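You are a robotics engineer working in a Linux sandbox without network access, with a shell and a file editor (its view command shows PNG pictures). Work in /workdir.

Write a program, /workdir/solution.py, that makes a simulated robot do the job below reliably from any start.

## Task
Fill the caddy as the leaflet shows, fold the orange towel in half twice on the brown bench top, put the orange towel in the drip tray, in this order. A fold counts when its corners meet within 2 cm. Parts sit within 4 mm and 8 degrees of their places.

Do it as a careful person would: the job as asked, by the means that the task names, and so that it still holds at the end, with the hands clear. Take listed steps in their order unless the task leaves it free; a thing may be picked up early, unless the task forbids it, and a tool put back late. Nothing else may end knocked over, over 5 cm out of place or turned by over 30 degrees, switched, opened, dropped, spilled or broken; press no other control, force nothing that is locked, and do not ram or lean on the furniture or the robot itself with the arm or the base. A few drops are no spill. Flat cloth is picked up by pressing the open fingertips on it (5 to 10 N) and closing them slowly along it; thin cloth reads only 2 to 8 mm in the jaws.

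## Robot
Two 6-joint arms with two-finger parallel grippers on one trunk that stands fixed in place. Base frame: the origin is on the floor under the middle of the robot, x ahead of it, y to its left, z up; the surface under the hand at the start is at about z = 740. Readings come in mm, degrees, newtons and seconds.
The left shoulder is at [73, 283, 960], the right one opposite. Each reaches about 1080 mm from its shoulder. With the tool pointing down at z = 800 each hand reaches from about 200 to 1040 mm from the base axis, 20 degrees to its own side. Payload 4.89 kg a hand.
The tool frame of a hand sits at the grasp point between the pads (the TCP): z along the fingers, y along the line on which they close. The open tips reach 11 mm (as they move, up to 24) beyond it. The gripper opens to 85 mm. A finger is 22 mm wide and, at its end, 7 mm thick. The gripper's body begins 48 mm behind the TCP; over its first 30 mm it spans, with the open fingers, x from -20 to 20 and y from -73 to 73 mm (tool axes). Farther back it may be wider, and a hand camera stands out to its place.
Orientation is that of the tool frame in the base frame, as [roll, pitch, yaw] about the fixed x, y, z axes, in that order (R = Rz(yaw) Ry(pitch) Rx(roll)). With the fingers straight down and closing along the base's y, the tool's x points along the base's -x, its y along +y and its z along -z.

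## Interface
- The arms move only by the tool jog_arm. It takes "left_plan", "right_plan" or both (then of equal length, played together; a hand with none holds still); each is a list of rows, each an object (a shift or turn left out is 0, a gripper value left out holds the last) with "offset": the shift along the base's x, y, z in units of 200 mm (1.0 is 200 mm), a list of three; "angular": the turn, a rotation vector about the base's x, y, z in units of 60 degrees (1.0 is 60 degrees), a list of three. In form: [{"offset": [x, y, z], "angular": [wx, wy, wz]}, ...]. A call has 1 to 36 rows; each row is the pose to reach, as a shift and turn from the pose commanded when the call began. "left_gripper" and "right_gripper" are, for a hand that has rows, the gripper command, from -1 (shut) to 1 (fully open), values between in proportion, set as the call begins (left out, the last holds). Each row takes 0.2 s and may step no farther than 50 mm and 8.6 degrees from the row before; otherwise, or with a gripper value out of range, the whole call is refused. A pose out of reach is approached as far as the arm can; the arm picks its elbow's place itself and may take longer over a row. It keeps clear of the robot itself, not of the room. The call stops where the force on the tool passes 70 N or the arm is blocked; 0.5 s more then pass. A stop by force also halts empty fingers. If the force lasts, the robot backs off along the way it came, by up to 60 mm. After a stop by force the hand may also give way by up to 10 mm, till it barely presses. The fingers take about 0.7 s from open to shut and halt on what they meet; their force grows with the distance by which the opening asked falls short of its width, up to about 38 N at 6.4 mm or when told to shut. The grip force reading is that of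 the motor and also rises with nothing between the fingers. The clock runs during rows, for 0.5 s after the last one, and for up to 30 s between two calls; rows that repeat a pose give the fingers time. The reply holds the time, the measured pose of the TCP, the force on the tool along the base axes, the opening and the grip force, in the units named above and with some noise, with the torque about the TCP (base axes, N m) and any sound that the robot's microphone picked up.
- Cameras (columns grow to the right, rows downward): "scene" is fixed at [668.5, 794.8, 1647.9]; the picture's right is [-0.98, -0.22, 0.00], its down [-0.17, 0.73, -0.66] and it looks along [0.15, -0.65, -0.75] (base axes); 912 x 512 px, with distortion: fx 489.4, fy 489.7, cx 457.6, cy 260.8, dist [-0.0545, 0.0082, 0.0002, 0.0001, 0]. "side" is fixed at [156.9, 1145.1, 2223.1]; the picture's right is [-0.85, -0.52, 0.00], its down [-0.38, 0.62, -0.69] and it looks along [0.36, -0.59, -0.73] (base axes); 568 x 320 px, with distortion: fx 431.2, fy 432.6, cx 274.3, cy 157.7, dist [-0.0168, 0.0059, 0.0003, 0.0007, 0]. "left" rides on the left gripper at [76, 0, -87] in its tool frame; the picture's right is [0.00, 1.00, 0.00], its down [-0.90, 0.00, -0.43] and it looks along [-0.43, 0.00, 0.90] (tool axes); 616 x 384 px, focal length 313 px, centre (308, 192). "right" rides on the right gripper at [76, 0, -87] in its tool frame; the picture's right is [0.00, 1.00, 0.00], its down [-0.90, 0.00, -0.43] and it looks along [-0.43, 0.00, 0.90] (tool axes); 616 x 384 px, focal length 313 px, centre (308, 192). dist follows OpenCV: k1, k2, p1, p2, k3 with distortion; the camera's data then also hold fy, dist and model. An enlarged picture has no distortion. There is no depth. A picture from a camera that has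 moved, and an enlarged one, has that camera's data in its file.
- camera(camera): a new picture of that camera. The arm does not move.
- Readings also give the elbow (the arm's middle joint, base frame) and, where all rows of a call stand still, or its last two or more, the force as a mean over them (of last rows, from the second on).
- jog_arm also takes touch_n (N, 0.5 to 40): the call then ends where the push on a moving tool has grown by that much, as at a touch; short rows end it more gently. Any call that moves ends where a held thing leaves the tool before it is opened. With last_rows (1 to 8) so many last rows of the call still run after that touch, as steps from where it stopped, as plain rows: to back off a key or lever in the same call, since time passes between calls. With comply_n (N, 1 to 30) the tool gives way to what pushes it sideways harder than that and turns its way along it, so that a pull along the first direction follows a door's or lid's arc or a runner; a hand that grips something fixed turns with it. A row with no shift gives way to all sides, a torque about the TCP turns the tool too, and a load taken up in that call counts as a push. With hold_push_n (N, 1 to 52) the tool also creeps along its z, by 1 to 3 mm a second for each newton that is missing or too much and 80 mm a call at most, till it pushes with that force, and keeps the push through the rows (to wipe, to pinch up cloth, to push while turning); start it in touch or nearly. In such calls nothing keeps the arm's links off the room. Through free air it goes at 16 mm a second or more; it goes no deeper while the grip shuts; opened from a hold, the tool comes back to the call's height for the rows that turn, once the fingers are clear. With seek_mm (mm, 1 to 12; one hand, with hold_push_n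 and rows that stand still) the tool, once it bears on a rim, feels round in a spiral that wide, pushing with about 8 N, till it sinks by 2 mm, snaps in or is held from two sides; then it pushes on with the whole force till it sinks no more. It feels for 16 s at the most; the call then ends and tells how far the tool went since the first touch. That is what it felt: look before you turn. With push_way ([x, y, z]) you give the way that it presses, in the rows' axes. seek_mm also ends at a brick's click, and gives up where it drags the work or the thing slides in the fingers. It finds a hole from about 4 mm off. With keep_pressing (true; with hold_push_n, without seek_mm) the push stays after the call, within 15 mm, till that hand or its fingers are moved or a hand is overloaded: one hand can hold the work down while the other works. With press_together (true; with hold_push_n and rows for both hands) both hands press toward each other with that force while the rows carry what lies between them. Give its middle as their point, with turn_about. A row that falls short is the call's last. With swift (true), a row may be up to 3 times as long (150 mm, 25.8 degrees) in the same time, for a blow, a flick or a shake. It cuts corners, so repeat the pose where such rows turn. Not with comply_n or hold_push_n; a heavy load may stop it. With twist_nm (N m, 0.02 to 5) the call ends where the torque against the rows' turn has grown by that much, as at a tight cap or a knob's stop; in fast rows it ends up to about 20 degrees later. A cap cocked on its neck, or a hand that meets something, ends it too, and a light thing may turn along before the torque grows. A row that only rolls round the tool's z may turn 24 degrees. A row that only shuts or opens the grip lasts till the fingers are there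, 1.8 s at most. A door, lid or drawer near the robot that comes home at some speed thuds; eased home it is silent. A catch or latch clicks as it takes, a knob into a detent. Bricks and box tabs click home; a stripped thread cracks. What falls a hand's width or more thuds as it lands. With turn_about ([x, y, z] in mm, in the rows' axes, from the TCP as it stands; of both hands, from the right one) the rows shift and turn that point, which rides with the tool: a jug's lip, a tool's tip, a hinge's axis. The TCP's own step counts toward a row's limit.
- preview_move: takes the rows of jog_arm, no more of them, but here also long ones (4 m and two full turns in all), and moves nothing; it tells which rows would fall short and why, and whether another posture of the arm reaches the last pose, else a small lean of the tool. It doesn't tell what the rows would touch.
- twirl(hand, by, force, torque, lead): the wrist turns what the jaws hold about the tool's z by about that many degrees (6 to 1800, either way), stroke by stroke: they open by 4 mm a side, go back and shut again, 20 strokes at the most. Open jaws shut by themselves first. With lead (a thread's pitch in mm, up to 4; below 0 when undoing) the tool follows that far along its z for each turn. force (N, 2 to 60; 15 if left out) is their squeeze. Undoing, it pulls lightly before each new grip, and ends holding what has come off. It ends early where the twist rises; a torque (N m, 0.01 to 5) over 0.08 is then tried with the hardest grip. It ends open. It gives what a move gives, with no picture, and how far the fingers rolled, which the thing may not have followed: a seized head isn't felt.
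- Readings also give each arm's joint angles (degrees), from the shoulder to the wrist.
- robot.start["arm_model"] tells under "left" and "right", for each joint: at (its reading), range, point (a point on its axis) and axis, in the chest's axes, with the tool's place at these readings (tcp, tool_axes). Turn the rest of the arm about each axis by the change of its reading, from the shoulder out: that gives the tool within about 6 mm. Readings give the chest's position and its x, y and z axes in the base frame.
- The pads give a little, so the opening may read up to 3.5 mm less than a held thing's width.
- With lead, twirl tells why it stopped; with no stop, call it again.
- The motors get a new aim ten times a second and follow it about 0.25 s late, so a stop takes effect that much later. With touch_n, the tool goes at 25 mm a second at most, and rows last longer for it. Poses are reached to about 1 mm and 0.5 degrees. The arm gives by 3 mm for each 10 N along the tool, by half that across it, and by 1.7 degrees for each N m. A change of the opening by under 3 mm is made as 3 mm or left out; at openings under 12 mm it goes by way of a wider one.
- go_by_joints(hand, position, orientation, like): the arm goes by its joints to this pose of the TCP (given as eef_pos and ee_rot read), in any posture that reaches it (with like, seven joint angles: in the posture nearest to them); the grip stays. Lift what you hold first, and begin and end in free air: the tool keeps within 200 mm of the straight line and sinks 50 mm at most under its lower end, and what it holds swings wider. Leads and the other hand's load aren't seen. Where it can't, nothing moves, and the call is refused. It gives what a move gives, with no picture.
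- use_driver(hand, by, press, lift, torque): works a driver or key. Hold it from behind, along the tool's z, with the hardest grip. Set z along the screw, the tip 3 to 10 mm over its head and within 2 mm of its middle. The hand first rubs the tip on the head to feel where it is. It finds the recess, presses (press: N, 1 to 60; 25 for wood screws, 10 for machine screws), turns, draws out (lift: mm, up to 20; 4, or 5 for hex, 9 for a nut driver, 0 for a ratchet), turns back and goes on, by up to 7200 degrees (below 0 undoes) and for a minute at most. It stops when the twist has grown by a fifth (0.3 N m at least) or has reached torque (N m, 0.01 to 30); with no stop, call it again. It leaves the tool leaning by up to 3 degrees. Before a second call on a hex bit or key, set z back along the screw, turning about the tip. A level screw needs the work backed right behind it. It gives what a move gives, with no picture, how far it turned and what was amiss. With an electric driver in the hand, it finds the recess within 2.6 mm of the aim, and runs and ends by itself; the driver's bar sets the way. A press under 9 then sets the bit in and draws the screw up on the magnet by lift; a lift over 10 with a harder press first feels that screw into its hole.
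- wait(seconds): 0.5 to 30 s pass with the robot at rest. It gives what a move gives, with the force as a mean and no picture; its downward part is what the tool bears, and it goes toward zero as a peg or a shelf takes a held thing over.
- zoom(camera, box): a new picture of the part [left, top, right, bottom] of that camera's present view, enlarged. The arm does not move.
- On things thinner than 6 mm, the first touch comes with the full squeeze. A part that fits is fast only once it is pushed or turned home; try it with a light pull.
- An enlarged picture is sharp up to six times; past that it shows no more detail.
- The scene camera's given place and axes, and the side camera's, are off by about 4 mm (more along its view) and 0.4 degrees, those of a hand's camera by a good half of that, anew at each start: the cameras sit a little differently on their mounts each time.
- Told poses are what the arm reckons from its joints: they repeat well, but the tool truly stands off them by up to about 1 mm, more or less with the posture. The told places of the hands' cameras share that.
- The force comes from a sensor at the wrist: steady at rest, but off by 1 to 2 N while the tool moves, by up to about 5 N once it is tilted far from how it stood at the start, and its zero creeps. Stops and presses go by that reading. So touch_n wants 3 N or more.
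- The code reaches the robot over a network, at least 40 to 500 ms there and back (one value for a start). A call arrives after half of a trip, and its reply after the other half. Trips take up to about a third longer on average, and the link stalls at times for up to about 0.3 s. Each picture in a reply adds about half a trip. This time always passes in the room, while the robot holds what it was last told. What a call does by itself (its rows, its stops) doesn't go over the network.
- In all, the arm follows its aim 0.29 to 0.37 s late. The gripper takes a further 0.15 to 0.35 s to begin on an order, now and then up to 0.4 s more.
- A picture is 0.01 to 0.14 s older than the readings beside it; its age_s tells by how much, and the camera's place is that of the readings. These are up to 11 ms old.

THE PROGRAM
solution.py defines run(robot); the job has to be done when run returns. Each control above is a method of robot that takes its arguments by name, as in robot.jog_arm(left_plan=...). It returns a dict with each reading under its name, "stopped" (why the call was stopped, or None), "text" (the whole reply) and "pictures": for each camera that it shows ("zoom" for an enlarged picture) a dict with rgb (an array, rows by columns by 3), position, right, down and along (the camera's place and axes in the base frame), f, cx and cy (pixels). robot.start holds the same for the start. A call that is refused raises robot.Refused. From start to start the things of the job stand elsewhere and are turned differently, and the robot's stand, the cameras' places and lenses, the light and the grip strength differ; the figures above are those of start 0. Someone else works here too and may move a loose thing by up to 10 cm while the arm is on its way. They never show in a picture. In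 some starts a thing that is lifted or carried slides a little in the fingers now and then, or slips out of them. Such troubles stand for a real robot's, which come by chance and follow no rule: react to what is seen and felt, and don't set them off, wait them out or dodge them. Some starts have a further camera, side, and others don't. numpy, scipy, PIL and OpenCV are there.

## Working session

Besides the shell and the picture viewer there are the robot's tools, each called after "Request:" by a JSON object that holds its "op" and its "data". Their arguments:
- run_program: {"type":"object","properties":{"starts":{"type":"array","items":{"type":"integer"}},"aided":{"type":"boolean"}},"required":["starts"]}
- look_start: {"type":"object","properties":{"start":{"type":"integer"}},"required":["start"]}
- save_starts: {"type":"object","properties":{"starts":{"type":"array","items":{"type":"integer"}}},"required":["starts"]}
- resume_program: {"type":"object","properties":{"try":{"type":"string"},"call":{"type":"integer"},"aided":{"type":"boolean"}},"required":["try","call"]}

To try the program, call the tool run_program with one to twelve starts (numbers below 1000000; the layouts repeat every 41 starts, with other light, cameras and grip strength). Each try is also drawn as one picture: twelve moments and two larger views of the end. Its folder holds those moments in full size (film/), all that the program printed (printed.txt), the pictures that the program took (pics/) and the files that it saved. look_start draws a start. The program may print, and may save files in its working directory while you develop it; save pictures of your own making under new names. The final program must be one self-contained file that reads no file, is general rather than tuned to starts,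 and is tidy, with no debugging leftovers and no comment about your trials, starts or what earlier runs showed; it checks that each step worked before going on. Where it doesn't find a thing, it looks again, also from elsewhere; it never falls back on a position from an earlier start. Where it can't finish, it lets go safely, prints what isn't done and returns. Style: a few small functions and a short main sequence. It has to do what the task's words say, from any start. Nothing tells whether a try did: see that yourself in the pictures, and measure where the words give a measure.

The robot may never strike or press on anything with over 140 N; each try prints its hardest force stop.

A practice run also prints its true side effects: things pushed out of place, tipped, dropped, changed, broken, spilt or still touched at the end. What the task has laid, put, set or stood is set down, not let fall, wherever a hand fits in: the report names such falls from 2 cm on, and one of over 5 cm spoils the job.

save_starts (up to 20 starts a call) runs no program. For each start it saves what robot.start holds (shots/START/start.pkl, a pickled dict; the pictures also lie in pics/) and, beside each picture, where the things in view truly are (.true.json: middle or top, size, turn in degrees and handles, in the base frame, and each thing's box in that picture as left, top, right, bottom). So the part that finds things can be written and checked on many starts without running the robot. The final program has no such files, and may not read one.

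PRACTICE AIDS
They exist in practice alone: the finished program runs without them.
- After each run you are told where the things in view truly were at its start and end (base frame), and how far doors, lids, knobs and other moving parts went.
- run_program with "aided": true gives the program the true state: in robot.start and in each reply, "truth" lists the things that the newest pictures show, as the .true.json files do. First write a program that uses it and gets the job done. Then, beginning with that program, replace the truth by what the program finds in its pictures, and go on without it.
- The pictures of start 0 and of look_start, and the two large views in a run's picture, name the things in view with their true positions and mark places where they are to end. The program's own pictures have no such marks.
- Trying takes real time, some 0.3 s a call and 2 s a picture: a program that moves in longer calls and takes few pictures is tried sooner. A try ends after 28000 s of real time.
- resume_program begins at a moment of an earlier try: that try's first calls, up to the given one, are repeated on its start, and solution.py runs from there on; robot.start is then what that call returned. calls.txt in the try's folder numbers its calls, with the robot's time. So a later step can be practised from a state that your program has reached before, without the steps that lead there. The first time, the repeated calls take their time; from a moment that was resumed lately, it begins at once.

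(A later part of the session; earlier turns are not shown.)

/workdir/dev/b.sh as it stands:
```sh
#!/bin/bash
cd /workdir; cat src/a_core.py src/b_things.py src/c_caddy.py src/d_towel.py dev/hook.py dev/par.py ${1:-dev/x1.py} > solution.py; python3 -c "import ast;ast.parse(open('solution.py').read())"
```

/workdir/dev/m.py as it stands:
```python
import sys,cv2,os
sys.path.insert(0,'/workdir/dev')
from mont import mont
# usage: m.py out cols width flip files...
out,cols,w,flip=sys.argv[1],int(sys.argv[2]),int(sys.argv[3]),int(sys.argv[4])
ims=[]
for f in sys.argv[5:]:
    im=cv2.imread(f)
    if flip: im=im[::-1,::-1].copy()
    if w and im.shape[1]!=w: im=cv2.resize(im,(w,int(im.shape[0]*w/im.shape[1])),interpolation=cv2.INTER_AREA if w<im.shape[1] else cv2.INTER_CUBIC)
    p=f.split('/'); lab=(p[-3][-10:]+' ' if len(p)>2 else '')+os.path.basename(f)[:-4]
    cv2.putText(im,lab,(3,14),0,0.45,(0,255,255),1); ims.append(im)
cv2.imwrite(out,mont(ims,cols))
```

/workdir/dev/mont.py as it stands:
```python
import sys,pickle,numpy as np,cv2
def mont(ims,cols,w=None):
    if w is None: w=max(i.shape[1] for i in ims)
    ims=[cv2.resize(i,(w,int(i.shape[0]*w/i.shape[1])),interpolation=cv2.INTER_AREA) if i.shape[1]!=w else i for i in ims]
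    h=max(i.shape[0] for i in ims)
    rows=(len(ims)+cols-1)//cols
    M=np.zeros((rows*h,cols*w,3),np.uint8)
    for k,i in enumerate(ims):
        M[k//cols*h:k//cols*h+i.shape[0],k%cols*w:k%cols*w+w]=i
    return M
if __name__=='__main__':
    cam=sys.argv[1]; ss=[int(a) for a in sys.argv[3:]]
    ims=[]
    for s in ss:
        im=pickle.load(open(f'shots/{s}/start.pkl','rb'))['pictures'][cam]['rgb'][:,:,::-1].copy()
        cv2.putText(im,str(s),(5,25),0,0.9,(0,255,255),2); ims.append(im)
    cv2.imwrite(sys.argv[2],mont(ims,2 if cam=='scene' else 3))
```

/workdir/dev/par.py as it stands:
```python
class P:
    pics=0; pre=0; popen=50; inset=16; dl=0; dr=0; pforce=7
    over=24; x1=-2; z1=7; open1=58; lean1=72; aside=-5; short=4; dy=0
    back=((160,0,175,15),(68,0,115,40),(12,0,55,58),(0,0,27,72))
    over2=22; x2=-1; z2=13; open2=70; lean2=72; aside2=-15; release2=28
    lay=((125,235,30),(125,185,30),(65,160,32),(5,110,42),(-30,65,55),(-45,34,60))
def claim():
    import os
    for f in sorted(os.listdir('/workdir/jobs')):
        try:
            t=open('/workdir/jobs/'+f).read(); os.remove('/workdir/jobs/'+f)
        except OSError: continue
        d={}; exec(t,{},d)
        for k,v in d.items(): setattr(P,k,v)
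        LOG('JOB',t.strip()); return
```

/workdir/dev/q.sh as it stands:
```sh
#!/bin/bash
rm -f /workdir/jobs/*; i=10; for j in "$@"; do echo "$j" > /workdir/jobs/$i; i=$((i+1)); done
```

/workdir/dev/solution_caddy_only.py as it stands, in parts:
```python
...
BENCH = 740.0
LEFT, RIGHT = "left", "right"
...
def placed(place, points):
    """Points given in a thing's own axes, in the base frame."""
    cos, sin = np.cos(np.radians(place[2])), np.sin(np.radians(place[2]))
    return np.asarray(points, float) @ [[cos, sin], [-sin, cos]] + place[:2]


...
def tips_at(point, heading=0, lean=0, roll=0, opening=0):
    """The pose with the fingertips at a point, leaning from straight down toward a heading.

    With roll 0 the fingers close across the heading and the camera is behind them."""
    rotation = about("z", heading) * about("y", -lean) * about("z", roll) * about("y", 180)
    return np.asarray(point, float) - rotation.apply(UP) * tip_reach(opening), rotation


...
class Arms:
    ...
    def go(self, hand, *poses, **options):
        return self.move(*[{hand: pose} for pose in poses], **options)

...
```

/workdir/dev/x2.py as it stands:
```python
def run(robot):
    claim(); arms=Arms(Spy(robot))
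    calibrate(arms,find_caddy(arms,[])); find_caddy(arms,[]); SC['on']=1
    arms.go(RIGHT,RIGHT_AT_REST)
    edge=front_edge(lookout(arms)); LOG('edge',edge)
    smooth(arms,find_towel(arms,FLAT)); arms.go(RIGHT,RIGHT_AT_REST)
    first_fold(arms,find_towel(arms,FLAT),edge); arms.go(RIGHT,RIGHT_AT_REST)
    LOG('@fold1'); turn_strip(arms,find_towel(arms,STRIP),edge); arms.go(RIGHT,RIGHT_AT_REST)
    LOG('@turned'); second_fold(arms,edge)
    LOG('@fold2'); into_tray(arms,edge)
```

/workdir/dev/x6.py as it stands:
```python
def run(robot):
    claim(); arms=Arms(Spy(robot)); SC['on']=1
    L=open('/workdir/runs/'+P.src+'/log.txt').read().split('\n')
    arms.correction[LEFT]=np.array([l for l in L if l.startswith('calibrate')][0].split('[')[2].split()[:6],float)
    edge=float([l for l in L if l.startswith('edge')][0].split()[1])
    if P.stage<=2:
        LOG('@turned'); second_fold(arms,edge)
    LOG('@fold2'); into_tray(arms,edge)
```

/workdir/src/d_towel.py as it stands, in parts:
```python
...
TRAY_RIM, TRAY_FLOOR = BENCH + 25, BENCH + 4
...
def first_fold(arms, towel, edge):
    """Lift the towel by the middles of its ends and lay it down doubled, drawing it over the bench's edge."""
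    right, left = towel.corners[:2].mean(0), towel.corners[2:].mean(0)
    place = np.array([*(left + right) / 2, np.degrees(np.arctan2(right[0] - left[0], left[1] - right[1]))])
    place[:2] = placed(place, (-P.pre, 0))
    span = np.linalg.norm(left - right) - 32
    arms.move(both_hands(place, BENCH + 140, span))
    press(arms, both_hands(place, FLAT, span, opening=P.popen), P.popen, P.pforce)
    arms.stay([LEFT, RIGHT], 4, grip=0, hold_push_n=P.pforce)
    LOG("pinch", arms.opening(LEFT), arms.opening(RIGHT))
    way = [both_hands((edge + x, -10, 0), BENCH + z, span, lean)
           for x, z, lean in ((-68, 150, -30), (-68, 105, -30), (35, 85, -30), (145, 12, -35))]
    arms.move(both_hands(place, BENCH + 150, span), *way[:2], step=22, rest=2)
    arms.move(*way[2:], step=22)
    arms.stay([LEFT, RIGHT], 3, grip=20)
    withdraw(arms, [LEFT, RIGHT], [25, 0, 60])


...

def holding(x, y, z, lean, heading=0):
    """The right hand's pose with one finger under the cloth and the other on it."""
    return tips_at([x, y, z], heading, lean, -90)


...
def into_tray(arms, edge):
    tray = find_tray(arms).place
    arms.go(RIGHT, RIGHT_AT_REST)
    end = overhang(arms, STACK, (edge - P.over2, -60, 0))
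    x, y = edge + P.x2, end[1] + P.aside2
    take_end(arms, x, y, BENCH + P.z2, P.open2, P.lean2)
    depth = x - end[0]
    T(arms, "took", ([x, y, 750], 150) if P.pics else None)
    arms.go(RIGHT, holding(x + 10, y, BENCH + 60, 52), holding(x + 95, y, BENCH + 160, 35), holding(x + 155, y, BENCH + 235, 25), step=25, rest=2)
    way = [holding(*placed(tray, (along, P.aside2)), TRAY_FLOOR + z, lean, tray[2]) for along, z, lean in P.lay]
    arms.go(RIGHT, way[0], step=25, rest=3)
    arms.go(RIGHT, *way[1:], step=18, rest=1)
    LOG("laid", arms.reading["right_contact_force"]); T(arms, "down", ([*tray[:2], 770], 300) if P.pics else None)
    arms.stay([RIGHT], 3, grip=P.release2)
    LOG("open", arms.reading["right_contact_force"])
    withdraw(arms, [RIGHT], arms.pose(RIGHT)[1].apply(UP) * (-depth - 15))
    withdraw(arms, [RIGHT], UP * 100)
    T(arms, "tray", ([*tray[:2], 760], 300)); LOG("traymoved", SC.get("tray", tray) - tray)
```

Request:
{"op": "resume_program", "data": {"try": "054_start7", "call": 60, "aided": true}}

```text
start 7: the program ran to its end; ended at 191 s after 26 calls; force stops 0; side effects: none; picture: runs/063_start7/film.png
truly, at the start (base frame, mm): mains filter middle [905.0, 233.0, 767.0], turned -71.0 degrees; grease tub middle [854.0, 529.0, 759.0], turned -89.0 degrees; blanking cap middle [845.0, 227.0, 750.0], turned -70.0 degrees; door catch middle [953.0, 292.0, 754.0], turned -86.0 degrees; sealed bearing middle [847.0, 354.0, 747.0], turned -82.0 degrees; thermostat middle [998.0, 525.0, 755.0], turned -108.0 degrees; tape reel middle [930.0, 427.0, 748.0], turned -77.0 degrees; motor brush middle [854.0, 428.0, 754.0], turned -88.0 degrees; orange towel middle [805.0, -15.0, 744.0], its own corners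 [[671.0, -225.0, 743.0], [944.0, -225.0, 743.0], [953.0, 192.0, 743.0], [657.0, 194.0, 744.0]], 99% lying open; brown bench top top [960.0, 0.0, 740.0], turned -90.0 degrees; drip top [836.0, -435.0, 744.0], turned -82.0 degrees; spares caddy middle [710.0, 370.0, 748.0], turned -90.0 degrees
truly, at the end (base frame, mm): mains filter middle [905.0, 233.0, 767.0], turned -71.0 degrees; grease tub middle [854.0, 529.0, 759.0], turned -89.0 degrees; blanking cap middle [845.0, 227.0, 750.0], turned -70.0 degrees; door catch middle [953.0, 292.0, 754.0], turned -86.0 degrees; sealed bearing middle [847.0, 354.0, 747.0], turned -82.0 degrees; thermostat middle [998.0, 525.0, 755.0], turned -108.0 degrees; tape reel middle [930.0, 427.0, 748.0], turned -77.0 degrees; motor brush middle [854.0, 428.0, 754.0], turned -88.0 degrees; orange towel middle [859.0, -448.0, 756.0], its own corners [[767.0, -527.0, 747.0], [760.0, -523.0, 752.0], [761.0, -523.0, 759.0], [778.0, -527.0, 766.0]], 27% lying open; brown bench top top [960.0, 0.0, 740.0], turned -90.0 degrees; drip top [836.0, -435.0, 744.0], turned -82.0 degrees; drip tray middle [836.0, -435.0, 752.0], turned -82.0 degrees; spares caddy middle [710.0, 370.0, 748.0], turned -90.0 degrees
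```

Request:
{"op": "resume_program", "data": {"try": "054_start7", "call": 60, "aided": true}}

```text
start 7: the program ran to its end; ended at 189 s after 26 calls; force stops 0; side effects: none; picture: runs/064_start7/film.png
truly, at the start (base frame, mm): mains filter middle [905.0, 233.0, 767.0], turned -71.0 degrees; grease tub middle [854.0, 529.0, 759.0], turned -89.0 degrees; blanking cap middle [845.0, 227.0, 750.0], turned -70.0 degrees; door catch middle [953.0, 292.0, 754.0], turned -86.0 degrees; sealed bearing middle [847.0, 354.0, 747.0], turned -82.0 degrees; thermostat middle [998.0, 525.0, 755.0], turned -108.0 degrees; tape reel middle [930.0, 427.0, 748.0], turned -77.0 degrees; motor brush middle [854.0, 428.0, 754.0], turned -88.0 degrees; orange towel middle [805.0, -15.0, 744.0], its own corners [[671.0, -225.0, 743.0], [944.0, -225.0, 743.0], [953.0, 192.0, 743.0], [657.0, 194.0, 744.0]], 99% lying open; brown bench top top [960.0, 0.0, 740.0], turned -90.0 degrees; drip top [836.0, -435.0, 744.0], turned -82.0 degrees; spares caddy middle [710.0, 370.0, 748.0], turned -90.0 degrees
truly, at the end (base frame, mm): mains filter middle [905.0, 233.0, 767.0], turned -71.0 degrees; grease tub middle [854.0, 529.0, 759.0], turned -89.0 degrees; blanking cap middle [845.0, 227.0, 750.0], turned -70.0 degrees; door catch middle [953.0, 292.0, 754.0], turned -86.0 degrees; sealed bearing middle [847.0, 354.0, 747.0], turned -82.0 degrees; thermostat middle [998.0, 525.0, 755.0], turned -108.0 degrees; tape reel middle [930.0, 427.0, 748.0], turned -77.0 degrees; motor brush middle [854.0, 428.0, 754.0], turned -88.0 degrees; orange towel middle [867.0, -440.0, 756.0], its own corners [[776.0, -521.0, 747.0], [774.0, -518.0, 753.0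], [774.0, -519.0, 759.0], [791.0, -523.0, 766.0]], 26% lying open; brown bench top top [960.0, 0.0, 740.0], turned -90.0 degrees; drip top [836.0, -435.0, 744.0], turned -82.0 degrees; drip tray middle [836.0, -435.0, 752.0], turned -82.0 degrees; spares caddy middle [710.0, 370.0, 748.0], turned -90.0 degrees
```

Request:
{"op": "resume_program", "data": {"try": "054_start4", "call": 60, "aided": true}}

```text
start 4: the program ran to its end; ended at 180 s after 26 calls; force stops 0; side effects: none; picture: runs/065_start4/film.png
truly, at the start (base frame, mm): mains filter middle [936.0, 238.0, 767.0], turned -91.0 degrees; grease tub middle [864.0, 482.0, 759.0], turned -101.0 degrees; blanking cap middle [866.0, 253.0, 750.0], turned -61.0 degrees; door catch middle [966.0, 295.0, 754.0], turned -83.0 degrees; sealed bearing middle [841.0, 338.0, 747.0], turned -80.0 degrees; thermostat middle [924.0, 496.0, 755.0], turned -91.0 degrees; tape reel middle [945.0, 386.0, 748.0], turned -63.0 degrees; motor brush middle [873.0, 420.0, 754.0], turned -85.0 degrees; orange towel middle [805.0, -15.0, 744.0], its own corners [[671.0, -225.0, 743.0], [944.0, -225.0, 743.0], [953.0, 192.0, 743.0], [657.0, 194.0, 744.0]], 99% lying open; brown bench top top [960.0, 0.0, 740.0], turned -90.0 degrees; drip top [890.0, -401.0, 744.0], turned -64.0 degrees; spares caddy middle [710.0, 370.0, 748.0], turned -90.0 degrees
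truly, at the end (base frame, mm): mains filter middle [936.0, 238.0, 767.0], turned -91.0 degrees; grease tub middle [864.0, 482.0, 759.0], turned -101.0 degrees; blanking cap middle [866.0, 253.0, 750.0], turned -61.0 degrees; door catch middle [966.0, 295.0, 754.0], turned -83.0 degrees; sealed bearing middle [841.0, 338.0, 747.0], turned -80.0 degrees; thermostat middle [924.0, 496.0, 755.0], turned -91.0 degrees; tape reel middle [945.0, 386.0, 748.0], turned -63.0 degrees; motor brush middle [873.0, 420.0, 754.0], turned -85.0 degrees; orange towel middle [903.0, -397.0, 756.0], its own corners [[843.0, -507.0, 747.0], [826.0, -495.0, 753.0], [827.0, -491.0, 759.0], [843.0, -493.0, 766.0]], 27% lying open; brown bench top top [960.0, 0.0, 740.0], turned -90.0 degrees; drip top [890.0, -401.0, 744.0], turned -64.0 degrees; drip tray middle [890.0, -401.0, 752.0], turned -64.0 degrees; spares caddy middle [710.0, 370.0, 748.0], turned -90.0 degrees
```

Request:
{"op": "resume_program", "data": {"try": "054_start4", "call": 60, "aided": true}}

```text
start 4: the program ran to its end; ended at 179 s after 26 calls; force stops 0; side effects: none; picture: runs/066_start4/film.png
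truly, at the start (base frame, mm): mains filter middle [936.0, 238.0, 767.0], turned -91.0 degrees; grease tub middle [864.0, 482.0, 759.0], turned -101.0 degrees; blanking cap middle [866.0, 253.0, 750.0], turned -61.0 degrees; door catch middle [966.0, 295.0, 754.0], turned -83.0 degrees; sealed bearing middle [841.0, 338.0, 747.0], turned -80.0 degrees; thermostat middle [924.0, 496.0, 755.0], turned -91.0 degrees; tape reel middle [945.0, 386.0, 748.0], turned -63.0 degrees; motor brush middle [873.0, 420.0, 754.0], turned -85.0 degrees; orange towel middle [805.0, -15.0, 744.0], its own corners [[671.0, -225.0, 743.0], [944.0, -225.0, 743.0], [953.0, 192.0, 743.0], [657.0, 194.0, 744.0]], 99% lying open; brown bench top top [960.0, 0.0, 740.0], turned -90.0 degrees; drip top [890.0, -401.0, 744.0], turned -64.0 degrees; spares caddy middle [710.0, 370.0, 748.0], turned -90.0 degrees
truly, at the end (base frame, mm): mains filter middle [936.0, 238.0, 767.0], turned -91.0 degrees; grease tub middle [864.0, 482.0, 759.0], turned -101.0 degrees; blanking cap middle [866.0, 253.0, 750.0], turned -61.0 degrees; door catch middle [966.0, 295.0, 754.0], turned -83.0 degrees; sealed bearing middle [841.0, 338.0, 747.0], turned -80.0 degrees; thermostat middle [924.0, 496.0, 755.0], turned -91.0 degrees; tape reel middle [945.0, 386.0, 748.0], turned -63.0 degrees; motor brush middle [873.0, 420.0, 754.0], turned -85.0 degrees; orange towel middle [914.0, -386.0, 756.0], its own corners [[855.0, -495.0, 747.0], [845.0, -488.0, 753.0], [848.0, -486.0, 759.0], [862.0, -488.0, 765.0]], 27% lying open; brown bench top top [960.0, 0.0, 740.0], turned -90.0 degrees; drip top [890.0, -401.0, 744.0], turned -64.0 degrees; drip tray middle [890.0, -401.0, 752.0], turned -64.0 degrees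; spares caddy middle [710.0, 370.0, 748.0], turned -90.0 degrees
```

```bash
cd /workdir; python3 dev/ts.py 063 064 065 066 | cut -c1-170
```

```text
063_start7 src='054_start7';stage=3;lay=((125,235,30),(125,185,30),(65,160,45),(5,115,62),(-30,80,72),(-45,58,74)) 
   | F2 -1,3 -7,9 4,2 (13) e612,-52,0.00 e566,-62,0.97 t8.7 | TR -6,5 -5,5 11,-1 (18) top778
064_start7 src='054_start7';stage=3;aside2=8 
   | F2 -1,3 -7,9 4,2 (13) e613,-52,0.00 e565,-61,0.71 t8.7 | TR -2,3 -2,2 15,-4 (18) top776
065_start4 src='054_start4';stage=3;lay=((125,235,30),(125,185,30),(65,160,45),(5,115,62),(-30,80,72),(-45,58,74)) 
   | F2 -3,9 -3,14 0,8 (14) e601,-58,1.00 e564,-59,-0.36 t10.1 {# 174 the right forearm leant on something, up to 72 N} {# 174 hardest press of base, trunk or arm so far:
066_start4 src='054_start4';stage=3;aside2=8 
   | F2 -3,9 -3,14 0,8 (14) e601,-58,0.98 e566,-59,0.00 t9.5 | TR -6,11 -2,11 9,3 (17) top782
```

```bash
cd /workdir; python3 - <<'E'
s=open('src/d_towel.py').read()
s=s.replace("    place[:2] = placed(place, (-P.pre, 0))\n","    place[2] -= P.skew\n")
open('src/d_towel.py','w').write(s)
s=open('dev/par.py').read()
s=s.replace("pre=0; popen=50","skew=0.7; popen=38").replace("short=4; dy=0","short=2; dy=-4").replace("lean2=72; aside2=-15","lean2=64; aside2=-5")
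open('dev/par.py','w').write(s)
E
dev/b.sh dev/x2.py; dev/q.sh
```

```text
(no output)
```

Request:
{"op": "run_program", "data": {"starts": [3,4,6,7,8,9,10,11], "aided": true}}

```text
start 3: the program ran to its end; ended at 203 s after 86 calls; force stops 0; side effects: none; picture: runs/067_start3/film.png
truly, at the start (base frame, mm): mains filter middle [1014.0, 225.0, 767.0], turned -74.0 degrees; grease tub middle [875.0, 498.0, 759.0], turned -72.0 degrees; blanking cap middle [872.0, 220.0, 750.0], turned -103.0 degrees; door catch middle [935.0, 240.0, 754.0], turned -97.0 degrees; sealed bearing middle [849.0, 332.0, 747.0], turned -89.0 degrees; thermostat middle [1054.0, 509.0, 755.0], turned -103.0 degrees; tape reel middle [951.0, 389.0, 748.0], turned -46.0 degrees; motor brush middle [843.0, 426.0, 754.0], turned -60.0 degrees; orange towel middle [805.0, -15.0, 744.0], its own corners [[671.0, -225.0, 743.0], [944.0, -225.0, 743.0], [953.0, 192.0, 743.0], [657.0, 194.0, 744.0]], 99% lying open; brown bench top top [960.0, 0.0, 740.0], turned -90.0 degrees; drip top [890.0, -392.0, 744.0], turned -112.0 degrees; spares caddy middle [710.0, 370.0, 748.0], turned -90.0 degrees; drip tray middle [890.0, -392.0, 752.0], turned -112.0 degrees
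truly, at the end (base frame, mm): mains filter middle [1014.0, 225.0, 767.0], turned -74.0 degrees; grease tub middle [875.0, 498.0, 759.0], turned -72.0 degrees; blanking cap middle [872.0, 220.0, 750.0], turned -103.0 degrees; door catch middle [935.0, 240.0, 754.0], turned -97.0 degrees; sealed bearing middle [849.0, 332.0, 747.0], turned -89.0 degrees; thermostat middle [1054.0, 509.0, 755.0], turned -103.0 degrees; tape reel middle [951.0, 389.0, 748.0], turned -46.0 degrees; motor brush middle [843.0, 426.0, 754.0], turned -60.0 degrees; orange towel middle [911.0, -409.0, 756.0], its own corners [[793.0, -437.0, 747.0], [790.0, -430.0, 753.0], [791.0, -428.0, 759.0], [801.0, -441.0, 766.0]], 27% lying open; brown bench top top [960.0, 0.0, 740.0], turned -90.0 degrees; drip top [890.0, -392.0, 744.0], turned -112.0 degrees; drip tray middle [890.0, -392.0, 752.0], turned -112.0 degrees; spares caddy middle [710.0, 370.0, 748.0], turned -90.0 degrees

start 4: the program ran to its end; ended at 179 s after 86 calls; force stops 0; side effects: none; picture: runs/067_start4/film.png
truly, at the start (base frame, mm): mains filter middle [936.0, 238.0, 767.0], turned -91.0 degrees; grease tub middle [864.0, 482.0, 759.0], turned -101.0 degrees; blanking cap middle [866.0, 253.0, 750.0], turned -61.0 degrees; door catch middle [966.0, 295.0, 754.0], turned -83.0 degrees; sealed bearing middle [841.0, 338.0, 747.0], turned -80.0 degrees; thermostat middle [924.0, 496.0, 755.0], turned -91.0 degrees; tape reel middle [945.0, 386.0, 748.0], turned -63.0 degrees; motor brush middle [873.0, 420.0, 754.0], turned -85.0 degrees; orange towel middle [805.0, -15.0, 744.0], its own corners [[671.0, -225.0, 743.0], [944.0, -225.0, 743.0], [953.0, 192.0, 743.0], [657.0,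 194.0, 744.0]], 99% lying open; brown bench top top [960.0, 0.0, 740.0], turned -90.0 degrees; drip top [890.0, -401.0, 744.0], turned -64.0 degrees; spares caddy middle [710.0, 370.0, 748.0], turned -90.0 degrees
truly, at the end (base frame, mm): mains filter middle [936.0, 238.0, 767.0], turned -91.0 degrees; grease tub middle [864.0, 482.0, 759.0], turned -101.0 degrees; blanking cap middle [866.0, 253.0, 750.0], turned -61.0 degrees; door catch middle [966.0, 295.0, 754.0], turned -83.0 degrees; sealed bearing middle [841.0, 338.0, 747.0], turned -80.0 degrees; thermostat middle [924.0, 496.0, 755.0], turned -91.0 degrees; tape reel middle [945.0, 386.0, 748.0], turned -63.0 degrees; motor brush middle [873.0, 420.0, 754.0], turned -85.0 degrees; orange towel middle [915.0, -393.0, 756.0], its own corners [[852.0, -499.0, 747.0], [845.0, -496.0, 753.0], [849.0, -495.0, 759.0], [867.0, -496.0, 766.0]], 27% lying open; brown bench top top [960.0, 0.0, 740.0], turned -90.0 degrees; drip top [890.0, -401.0, 744.0], turned -64.0 degrees; drip tray middle [890.0, -401.0, 752.0], turned -64.0 degrees; spares caddy middle [710.0, 370.0, 748.0], turned -90.0 degrees

start 6: the program ran to its end; ended at 206 s after 86 calls; force stops 0; side effects: none; picture: runs/067_start6/film.png
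truly, at the start (base frame, mm): mains filter middle [953.0, 240.0, 767.0], turned -86.0 degrees; grease tub middle [858.0, 524.0, 759.0], turned -100.0 degrees; blanking cap middle [855.0, 265.0, 750.0], turned -56.0 degrees; door catch middle [961.0, 319.0, 754.0], turned -106.0 degrees; sealed bearing middle [844.0, 357.0, 747.0], turned -83.0 degrees; thermostat middle [937.0, 534.0, 755.0], turned -95.0 degrees; tape reel middle [919.0, 437.0, 748.0], turned -85.0 degrees; motor brush middle [897.0, 368.0, 754.0], turned -87.0 degrees; orange towel middle [805.0, -15.0, 744.0], its own corners [[671.0, -225.0, 743.0], [944.0, -225.0, 743.0], [953.0, 192.0, 743.0], [657.0, 194.0, 744.0]], 99% lying open; brown bench top top [960.0, 0.0, 740.0], turned -90.0 degrees; drip top [768.0, -381.0, 744.0], turned -96.0 degrees; spares caddy middle [710.0, 370.0, 748.0], turned -90.0 degrees; drip tray middle [768.0, -381.0, 752.0], turned -96.0 degrees
truly, at the end (base frame, mm): mains filter middle [953.0, 240.0, 767.0], turned -86.0 degrees; grease tub middle [858.0, 524.0, 759.0], turned -100.0 degrees; blanking cap middle [855.0, 265.0, 750.0], turned -56.0 degrees; door catch middle [961.0, 319.0, 754.0], turned -106.0 degrees; sealed bearing middle [844.0, 357.0, 747.0], turned -83.0 degrees; thermostat middle [937.0, 534.0, 755.0], turned -95.0 degrees; tape reel middle [919.0, 437.0, 748.0], turned -85.0 degrees; motor brush middle [897.0, 368.0, 754.0], turned -87.0 degrees; orange towel middle [798.0, -393.0, 756.0], its own corners [[690.0, -448.0, 747.0], [689.0, -449.0, 753.0], [690.0, -447.0, 759.0], [702.0, -456.0, 765.0]], 27% lying open; brown bench top top [960.0, 0.0, 740.0], turned -90.0 degrees; drip top [768.0, -381.0, 744.0], turned -96.0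 degrees; drip tray middle [768.0, -381.0, 752.0], turned -96.0 degrees; spares caddy middle [710.0, 370.0, 748.0], turned -90.0 degrees

start 7: the program ran to its end; ended at 189 s after 86 calls; force stops 0; side effects: none; picture: runs/067_start7/film.png
truly, at the start (base frame, mm): mains filter middle [905.0, 233.0, 767.0], turned -71.0 degrees; grease tub middle [854.0, 529.0, 759.0], turned -89.0 degrees; blanking cap middle [845.0, 227.0, 750.0], turned -70.0 degrees; door catch middle [953.0, 292.0, 754.0], turned -86.0 degrees; sealed bearing middle [847.0, 354.0, 747.0], turned -82.0 degrees; thermostat middle [998.0, 525.0, 755.0], turned -108.0 degrees; tape reel middle [930.0, 427.0, 748.0], turned -77.0 degrees; motor brush middle [854.0, 428.0, 754.0], turned -88.0 degrees; orange towel middle [805.0, -15.0, 744.0], its own corners [[671.0, -225.0, 743.0], [944.0, -225.0, 743.0], [953.0, 192.0, 743.0], [657.0, 194.0, 744.0]], 99% lying open; brown bench top top [960.0, 0.0, 740.0], turned -90.0 degrees; drip top [836.0, -435.0, 744.0], turned -82.0 degrees; spares caddy middle [710.0, 370.0, 748.0], turned -90.0 degrees
truly, at the end (base frame, mm): mains filter middle [905.0, 233.0, 767.0], turned -71.0 degrees; grease tub middle [854.0, 529.0, 759.0], turned -89.0 degrees; blanking cap middle [845.0, 227.0, 750.0], turned -70.0 degrees; door catch middle [953.0, 292.0, 754.0], turned -86.0 degrees; sealed bearing middle [847.0, 354.0, 747.0], turned -82.0 degrees; thermostat middle [998.0, 525.0, 755.0], turned -108.0 degrees; tape reel middle [930.0, 427.0, 748.0], turned -77.0 degrees; motor brush middle [854.0, 428.0, 754.0], turned -88.0 degrees; orange towel middle [866.0, -444.0, 756.0], its own corners [[771.0, -521.0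, 747.0], [767.0, -520.0, 752.0], [769.0, -519.0, 759.0], [787.0, -524.0, 766.0]], 27% lying open; brown bench top top [960.0, 0.0, 740.0], turned -90.0 degrees; drip top [836.0, -435.0, 744.0], turned -82.0 degrees; drip tray middle [836.0, -435.0, 752.0], turned -82.0 degrees; spares caddy middle [710.0, 370.0, 748.0], turned -90.0 degrees

start 8: the program ran to its end; ended at 207 s after 86 calls; force stops 0; side effects: none; picture: runs/067_start8/film.png
truly, at the start (base frame, mm): mains filter middle [976.0, 219.0, 767.0], turned -106.0 degrees; grease tub middle [868.0, 522.0, 759.0], turned -56.0 degrees; blanking cap middle [878.0, 275.0, 750.0], turned -87.0 degrees; door catch middle [932.0, 298.0, 754.0], turned -79.0 degrees; sealed bearing middle [854.0, 355.0, 747.0], turned -85.0 degrees; thermostat middle [1024.0, 514.0, 755.0], turned -110.0 degrees; tape reel middle [934.0, 428.0, 748.0], turned -99.0 degrees; motor brush middle [852.0, 450.0, 754.0], turned -103.0 degrees; orange towel middle [805.0, -15.0, 744.0], its own corners [[671.0, -225.0, 743.0], [944.0, -225.0, 743.0], [953.0, 192.0, 743.0], [657.0, 194.0, 744.0]], 99% lying open; brown bench top top [960.0, 0.0, 740.0], turned -90.0 degrees; drip top [796.0, -415.0, 744.0], turned -97.0 degrees; spares caddy middle [710.0, 370.0, 748.0], turned -90.0 degrees; drip tray middle [796.0, -415.0, 752.0], turned -97.0 degrees
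truly, at the end (base frame, mm): mains filter middle [976.0, 219.0, 767.0], turned -106.0 degrees; grease tub middle [868.0, 522.0, 759.0], turned -56.0 degrees; blanking cap middle [878.0, 275.0, 750.0], turned -87.0 degrees; door catch middle [932.0, 298.0, 754.0], turned -79.0 degrees; sealed bearing middle [854.0, 355.0, 747.0], turned -85.0 degrees; thermostat middle [1024.0, 514.0, 755.0], turned -110.0 degrees; tape reel middle [934.0, 428.0, 748.0], turned -99.0 degrees; motor brush middle [852.0, 450.0, 754.0], turned -103.0 degrees; orange towel middle [821.0, -428.0, 756.0], its own corners [[713.0, -483.0, 747.0], [706.0, -475.0, 752.0], [709.0, -473.0, 759.0], [721.0, -485.0, 765.0]], 27% lying open; brown bench top top [960.0, 0.0, 740.0], turned -90.0 degrees; drip top [796.0, -415.0, 744.0], turned -97.0 degrees; drip tray middle [796.0, -415.0, 752.0], turned -97.0 degrees; spares caddy middle [710.0, 370.0, 748.0], turned -90.0 degrees

start 9: the program ran to its end; ended at 178 s after 86 calls; force stops 0; side effects: none; picture: runs/067_start9/film.png
truly, at the start (base frame, mm): mains filter middle [967.0, 231.0, 767.0], turned -54.0 degrees; grease tub middle [878.0, 500.0, 759.0], turned -78.0 degrees; blanking cap middle [834.0, 274.0, 750.0], turned -89.0 degrees; door catch middle [921.0, 302.0, 754.0], turned -110.0 degrees; sealed bearing middle [857.0, 334.0, 747.0], turned -85.0 degrees; thermostat middle [954.0, 514.0, 755.0], turned -97.0 degrees; tape reel middle [948.0, 384.0, 748.0], turned -107.0 degrees; motor brush middle [835.0, 410.0, 754.0], turned -71.0 degrees; orange towel middle [805.0, -15.0, 744.0], its own corners [[671.0, -225.0, 743.0], [944.0, -225.0, 743.0], [953.0, 192.0, 743.0], [657.0, 194.0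, 744.0]], 99% lying open; brown bench top top [960.0, 0.0, 740.0], turned -90.0 degrees; drip top [820.0, -398.0, 744.0], turned -79.0 degrees; spares caddy middle [710.0, 370.0, 748.0], turned -90.0 degrees
truly, at the end (base frame, mm): mains filter middle [967.0, 231.0, 767.0], turned -54.0 degrees; grease tub middle [878.0, 500.0, 759.0], turned -78.0 degrees; blanking cap middle [834.0, 274.0, 750.0], turned -89.0 degrees; door catch middle [921.0, 302.0, 754.0], turned -110.0 degrees; sealed bearing middle [857.0, 334.0, 747.0], turned -85.0 degrees; thermostat middle [954.0, 514.0, 755.0], turned -97.0 degrees; tape reel middle [948.0, 384.0, 748.0], turned -107.0 degrees; motor brush middle [835.0, 410.0, 754.0], turned -71.0 degrees; orange towel middle [846.0, -398.0, 756.0], its own corners [[759.0, -483.0, 747.0], [751.0, -475.0, 753.0], [754.0, -478.0, 759.0], [770.0, -484.0, 766.0]], 27% lying open; brown bench top top [960.0, 0.0, 740.0], turned -90.0 degrees; drip top [820.0, -398.0, 744.0], turned -79.0 degrees; drip tray middle [820.0, -398.0, 752.0], turned -79.0 degrees; spares caddy middle [710.0, 370.0, 748.0], turned -90.0 degrees

start 10: the program ran to its end; ended at 180 s after 86 calls; force stops 0; side effects: none; picture: runs/067_start10/film.png
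truly, at the start (base frame, mm): mains filter middle [848.0, 215.0, 767.0], turned -83.0 degrees; grease tub middle [836.0, 541.0, 759.0], turned -84.0 degrees; blanking cap middle [841.0, 268.0, 750.0], turned -47.0 degrees; door catch middle [930.0, 289.0, 754.0], turned -72.0 degrees; sealed bearing middle [862.0, 356.0, 747.0], turned -80.0 degrees; thermostat middle [1025.0, 510.0, 755.0], turned -77.0 degrees; tape reel middle [936.0, 386.0, 748.0], turned -85.0 degrees; motor brush middle [866.0, 446.0, 754.0], turned -81.0 degrees; orange towel middle [805.0, -15.0, 744.0], its own corners [[671.0, -225.0, 743.0], [944.0, -225.0, 743.0], [953.0, 192.0, 743.0], [657.0, 194.0, 744.0]], 99% lying open; brown bench top top [960.0, 0.0, 740.0], turned -90.0 degrees; drip top [780.0, -415.0, 744.0], turned -104.0 degrees; spares caddy middle [710.0, 370.0, 748.0], turned -90.0 degrees; drip tray middle [780.0, -415.0, 752.0], turned -104.0 degrees
truly, at the end (base frame, mm): mains filter middle [848.0, 215.0, 767.0], turned -83.0 degrees; grease tub middle [836.0, 541.0, 759.0], turned -84.0 degrees; blanking cap middle [841.0, 268.0, 750.0], turned -47.0 degrees; door catch middle [930.0, 289.0, 754.0], turned -72.0 degrees; sealed bearing middle [862.0, 356.0, 747.0], turned -80.0 degrees; thermostat middle [1025.0, 510.0, 755.0], turned -77.0 degrees; tape reel middle [936.0, 386.0, 748.0], turned -85.0 degrees; motor brush middle [866.0, 446.0, 754.0], turned -81.0 degrees; orange towel middle [808.0, -422.0, 756.0], its own corners [[697.0, -471.0, 747.0], [693.0, -466.0, 752.0], [693.0, -464.0, 759.0], [704.0, -473.0, 766.0]], 26% lying open; brown bench top top [960.0, 0.0, 740.0], turned -90.0 degrees; drip top [780.0, -415.0, 744.0], turned -104.0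 degrees; drip tray middle [780.0, -415.0, 752.0], turned -104.0 degrees; spares caddy middle [710.0, 370.0, 748.0], turned -90.0 degrees

start 11: the program ran to its end; ended at 182 s after 86 calls; force stops 0; side effects: none; picture: runs/067_start11/film.png
truly, at the start (base frame, mm): mains filter middle [926.0, 250.0, 767.0], turned -71.0 degrees; grease tub middle [873.0, 541.0, 759.0], turned -91.0 degrees; blanking cap middle [852.0, 268.0, 750.0], turned -107.0 degrees; door catch middle [996.0, 236.0, 754.0], turned -105.0 degrees; sealed bearing middle [837.0, 348.0, 747.0], turned -96.0 degrees; thermostat middle [930.0, 487.0, 755.0], turned -86.0 degrees; tape reel middle [984.0, 371.0, 748.0], turned -74.0 degrees; motor brush middle [873.0, 468.0, 754.0], turned -57.0 degrees; orange towel middle [805.0, -15.0, 744.0], its own corners [[671.0, -225.0, 743.0], [944.0, -225.0, 743.0], [953.0, 192.0, 743.0], [657.0, 194.0, 744.0]], 99% lying open; brown bench top top [960.0, 0.0, 740.0], turned -90.0 degrees; drip top [857.0, -420.0, 744.0], turned -76.0 degrees; spares caddy middle [710.0, 370.0, 748.0], turned -90.0 degrees
truly, at the end (base frame, mm): mains filter middle [926.0, 250.0, 767.0], turned -71.0 degrees; grease tub middle [873.0, 541.0, 759.0], turned -91.0 degrees; blanking cap middle [852.0, 268.0, 750.0], turned -107.0 degrees; door catch middle [996.0, 236.0, 754.0], turned -105.0 degrees; sealed bearing middle [837.0, 348.0, 747.0], turned -96.0 degrees; thermostat middle [930.0, 487.0, 755.0], turned -86.0 degrees; tape reel middle [984.0, 371.0, 748.0], turned -74.0 degrees; motor brush middle [873.0, 468.0, 754.0], turned -57.0 degrees; orange towel middle [887.0, -421.0, 756.0], its own corners [[807.0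, -511.0, 747.0], [797.0, -506.0, 752.0], [797.0, -505.0, 759.0], [814.0, -510.0, 766.0]], 27% lying open; brown bench top top [960.0, 0.0, 740.0], turned -90.0 degrees; drip top [857.0, -420.0, 744.0], turned -76.0 degrees; drip tray middle [857.0, -420.0, 752.0], turned -76.0 degrees; spares caddy middle [710.0, 370.0, 748.0], turned -90.0 degrees
```

```bash
cd /workdir; python3 dev/ts.py | paste - - | cut -c1-200
```

```text
067_start9  	   p4.4 4.8 F1 0,-1 -3,0 e564,-50,-2.2 t5.4 low -3,10 | F2 -3,10 -4,8 2,2 (10) e612,-66,1.8 e566,-58,0.00 t9.9 | TR -6,9 -4,6 11,-3 (21) top779
067_start4  	   p4.9 4.9 F1 1,-4 -4,-3 e560,-52,-1.8 t5.9 low -1,6 | F2 -1,6 -4,7 4,1 (10) e606,-63,0.00 e564,-60,0.00 t10.1 | TR -5,6 -1,5 15,-4 (22) top777
067_start7  	   p3.9 3.9 F1 1,-2 -3,-2 e563,-53,-1.2 t5.3 low -1,3 | F2 -1,3 -4,6 6,0 (12) e614,-59,0.35 e566,-61,0.64 t8.7 | TR -4,2 -2,2 15,-5 (20) top776
067_start10  	   p4.3 4.3 F1 0,0 -2,-1 e561,-52,-1.5 t5.6 low -2,5 | F2 -2,5 -8,10 -1,4 (13) e606,-56,0.00 e565,-59,0.68 t9.6 | TR -5,4 -6,6 7,0 (14) top775
067_start3  	   p4.3 4.3 F1 2,-2 -3,-2 e565,-49,-2.2 t5.3 low -2,5 | F2 -2,5 -4,10 2,3 (11) e616,-52,0.00 e567,-60,0.97 t9.6 | TR -5,5 -5,8 9,-1 (16) top775
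067_start8  	   p4.3 4.3 F1 0,0 -2,-1 e565,-53,-0.85 t5.1 low -3,7 | F2 -2,6 0,11 4,1 (11) e610,-54,1.1 e565,-56,-0.70 t9.7 | TR -8,7 -5,9 8,-1 (18) top779
067_start11  	   p4.0 4.0 F1 0,-1 -2,-1 e565,-52,-1.1 t4.8 low -2,7 | F2 -2,7 -4,13 1,3 (14) e620,-49,0.00 e567,-57,-0.33 t8.8 | TR -9,7 -8,8 7,-1 (18) top778
067_start6  	   p4.6 4.2 F1 4,-6 -2,-5 e561,-52,-1.9 t5.3 low 1,0 | F2 1,0 -3,5 6,-1 (11) e607,-54,0.00 e565,-58,0.00 t9.1 | TR -1,-1 0,1 13,-7 (15) top785
```

```bash
cd /workdir; python3 - <<'E'
s=open('src/d_towel.py').read()
s=s.replace('''def holding(x, y, z, lean, heading=0):''','''def holding(x, y, z, lean, heading=0, roll=-90):''').replace("return tips_at([x, y, z], heading, lean, -90)","return tips_at([x, y, z], heading, lean, roll)")
s=s.replace('''    way = [holding(*placed(tray, (along, P.aside2)), TRAY_FLOOR + z, lean, tray[2]) for along, z, lean in P.lay]
''','''    if P.flip:
        arms.go(RIGHT, *[holding(x + 155, y, BENCH + 240, 0, 0, roll) for roll in (-90, 0, 90)], rest=2)
    way = [holding(*placed(tray, (along, P.aside2 * (-1 if P.flip else 1))), TRAY_FLOOR + z, lean, tray[2], 90 if P.flip else -90) for along, z, lean in P.lay]
''')
open('src/d_towel.py','w').write(s)
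s=open('dev/par.py').read()
s=s.replace("pics=0;","pics=0; flip=0;")
open('dev/par.py','w').write(s)
E
dev/b.sh dev/x6.py; F="stage=3;flip=1"; dev/q.sh "src='067_start4';$F" "src='067_start9';$F"  "src='067_start7';$F"
```

```text
(no output)
```

Request:
{"op": "resume_program", "data": {"try": "067_start4", "call": 60, "aided": true}}

```text
start 4: the program ran to its end; ended at 186 s after 27 calls; force stops 0; side effects: none; picture: runs/068_start4/film.png
truly, at the start (base frame, mm): mains filter middle [936.0, 238.0, 767.0], turned -91.0 degrees; grease tub middle [864.0, 482.0, 759.0], turned -101.0 degrees; blanking cap middle [866.0, 253.0, 750.0], turned -61.0 degrees; door catch middle [966.0, 295.0, 754.0], turned -83.0 degrees; sealed bearing middle [841.0, 338.0, 747.0], turned -80.0 degrees; thermostat middle [924.0, 496.0, 755.0], turned -91.0 degrees; tape reel middle [945.0, 386.0, 748.0], turned -63.0 degrees; motor brush middle [873.0, 420.0, 754.0], turned -85.0 degrees; orange towel middle [805.0, -15.0, 744.0], its own corners [[671.0, -225.0, 743.0], [944.0, -225.0, 743.0], [953.0, 192.0, 743.0], [657.0, 194.0, 744.0]], 99% lying open; brown bench top top [960.0, 0.0, 740.0], turned -90.0 degrees; drip top [890.0, -401.0, 744.0], turned -64.0 degrees; spares caddy middle [710.0, 370.0, 748.0], turned -90.0 degrees
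truly, at the end (base frame, mm): mains filter middle [936.0, 238.0, 767.0], turned -91.0 degrees; grease tub middle [864.0, 482.0, 759.0], turned -101.0 degrees; blanking cap middle [866.0, 253.0, 750.0], turned -61.0 degrees; door catch middle [966.0, 295.0, 754.0], turned -83.0 degrees; sealed bearing middle [841.0, 338.0, 747.0], turned -80.0 degrees; thermostat middle [924.0, 496.0, 755.0], turned -91.0 degrees; tape reel middle [945.0, 386.0, 748.0], turned -63.0 degrees; motor brush middle [873.0, 420.0, 754.0], turned -85.0 degrees; orange towel middle [907.0, -378.0, 756.0], its own corners [[801.0, -358.0, 764.0], [797.0, -370.0, 759.0], [780.0, -372.0, 752.0], [780.0, -367.0, 747.0]], 27% lying open; brown bench top top [960.0, 0.0, 740.0], turned -90.0 degrees; drip top [890.0, -401.0, 744.0], turned -64.0 degrees; drip tray middle [890.0, -401.0, 752.0], turned -64.0 degrees; spares caddy middle [710.0, 370.0, 748.0], turned -90.0 degrees
```

Request:
{"op": "resume_program", "data": {"try": "067_start9", "call": 60, "aided": true}}

```text
start 9: the program ran to its end; ended at 186 s after 27 calls; force stops 0; side effects: none; picture: runs/069_start9/film.png
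truly, at the start (base frame, mm): mains filter middle [967.0, 231.0, 767.0], turned -54.0 degrees; grease tub middle [878.0, 500.0, 759.0], turned -78.0 degrees; blanking cap middle [834.0, 274.0, 750.0], turned -89.0 degrees; door catch middle [921.0, 302.0, 754.0], turned -110.0 degrees; sealed bearing middle [857.0, 334.0, 747.0], turned -85.0 degrees; thermostat middle [954.0, 514.0, 755.0], turned -97.0 degrees; tape reel middle [948.0, 384.0, 748.0], turned -107.0 degrees; motor brush middle [835.0, 410.0, 754.0], turned -71.0 degrees; orange towel middle [805.0, -15.0, 744.0], its own corners [[671.0, -225.0, 743.0], [944.0, -225.0, 743.0], [953.0, 192.0, 743.0], [657.0, 194.0, 744.0]], 99% lying open; brown bench top top [960.0, 0.0, 740.0], turned -90.0 degrees; drip top [820.0, -398.0, 744.0], turned -79.0 degrees; spares caddy middle [710.0, 370.0, 748.0], turned -90.0 degrees
truly, at the end (base frame, mm): mains filter middle [967.0, 231.0, 767.0], turned -54.0 degrees; grease tub middle [878.0, 500.0, 759.0], turned -78.0 degrees; blanking cap middle [834.0, 274.0, 750.0], turned -89.0 degrees; door catch middle [921.0, 302.0, 754.0], turned -110.0 degrees; sealed bearing middle [857.0, 334.0, 747.0], turned -85.0 degrees; thermostat middle [954.0, 514.0, 755.0], turned -97.0 degrees; tape reel middle [948.0, 384.0, 748.0], turned -107.0 degrees; motor brush middle [835.0, 410.0, 754.0], turned -71.0 degrees; orange towel middle [842.0, -384.0, 756.0], its own corners [[746.0, -331.0, 762.0], [738.0, -348.0, 759.0], [721.0, -341.0, 752.0], [722.0, -336.0, 747.0]], 28% lying open; brown bench top top [960.0, 0.0, 740.0], turned -90.0 degrees; drip top [820.0, -398.0, 744.0], turned -79.0 degrees; drip tray middle [820.0, -398.0, 752.0], turned -79.0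 degrees; spares caddy middle [710.0, 370.0, 748.0], turned -90.0 degrees
```

Request:
{"op": "resume_program", "data": {"try": "067_start7", "call": 60, "aided": true}}

```text
start 7: the program ran to its end; ended at 196 s after 27 calls; force stops 0; side effects: none; picture: runs/070_start7/film.png
truly, at the start (base frame, mm): mains filter middle [905.0, 233.0, 767.0], turned -71.0 degrees; grease tub middle [854.0, 529.0, 759.0], turned -89.0 degrees; blanking cap middle [845.0, 227.0, 750.0], turned -70.0 degrees; door catch middle [953.0, 292.0, 754.0], turned -86.0 degrees; sealed bearing middle [847.0, 354.0, 747.0], turned -82.0 degrees; thermostat middle [998.0, 525.0, 755.0], turned -108.0 degrees; tape reel middle [930.0, 427.0, 748.0], turned -77.0 degrees; motor brush middle [854.0, 428.0, 754.0], turned -88.0 degrees; orange towel middle [805.0, -15.0, 744.0], its own corners [[671.0, -225.0, 743.0], [944.0, -225.0, 743.0], [953.0, 192.0, 743.0], [657.0, 194.0, 744.0]], 99% lying open; brown bench top top [960.0, 0.0, 740.0], turned -90.0 degrees; drip top [836.0, -435.0, 744.0], turned -82.0 degrees; spares caddy middle [710.0, 370.0, 748.0], turned -90.0 degrees
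truly, at the end (base frame, mm): mains filter middle [905.0, 233.0, 767.0], turned -71.0 degrees; grease tub middle [854.0, 529.0, 759.0], turned -89.0 degrees; blanking cap middle [845.0, 227.0, 750.0], turned -70.0 degrees; door catch middle [953.0, 292.0, 754.0], turned -86.0 degrees; sealed bearing middle [847.0, 354.0, 747.0], turned -82.0 degrees; thermostat middle [998.0, 525.0, 755.0], turned -108.0 degrees; tape reel middle [930.0, 427.0, 748.0], turned -77.0 degrees; motor brush middle [854.0, 428.0, 754.0], turned -88.0 degrees; orange towel middle [865.0, -429.0, 756.0], its own corners [[769.0, -374.0, 764.0], [756.0, -383.0, 758.0], [746.0, -383.0, 751.0], [752.0, -377.0, 747.0]], 27% lying open; brown bench top top [960.0, 0.0, 740.0], turned -90.0 degrees; drip top [836.0, -435.0, 744.0], turned -82.0 degrees; drip tray middle [836.0, -435.0, 752.0], turned -82.0 degrees; spares caddy middle [710.0, 370.0, 748.0], turned -90.0 degrees
```

```bash
cd /workdir; python3 dev/ts.py 068 069 070 | paste - - | cut -c1-220;  python3 dev/m.py v/a.png 3 440 0 $(for d in runs/06[89]* runs/070*; do ls $d/pics/*zoom.png | tail -1; done)
```

```text
068_start4 src='067_start4';stage=3;flip=1 	   | F2 -1,6 -4,7 4,1 (10) e606,-62,0.00 e564,-60,0.00 t10.1 | TR -9,-9 -25,-3 -23,1 (25) top783
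069_start9 src='067_start9';stage=3;flip=1 	   | F2 -3,10 -4,8 2,2 (10) e611,-66,1.8 e565,-58,-0.71 t10.5 | TR -11,-15 -26,-5 -25,0 (27) top780
070_start7 src='067_start7';stage=3;flip=1 	   | F2 -1,3 -4,6 6,0 (12) e615,-60,0.72 e566,-60,0.00 t8.7 | TR -14,-7 -24,-6 -17,-1 (25) top779
```

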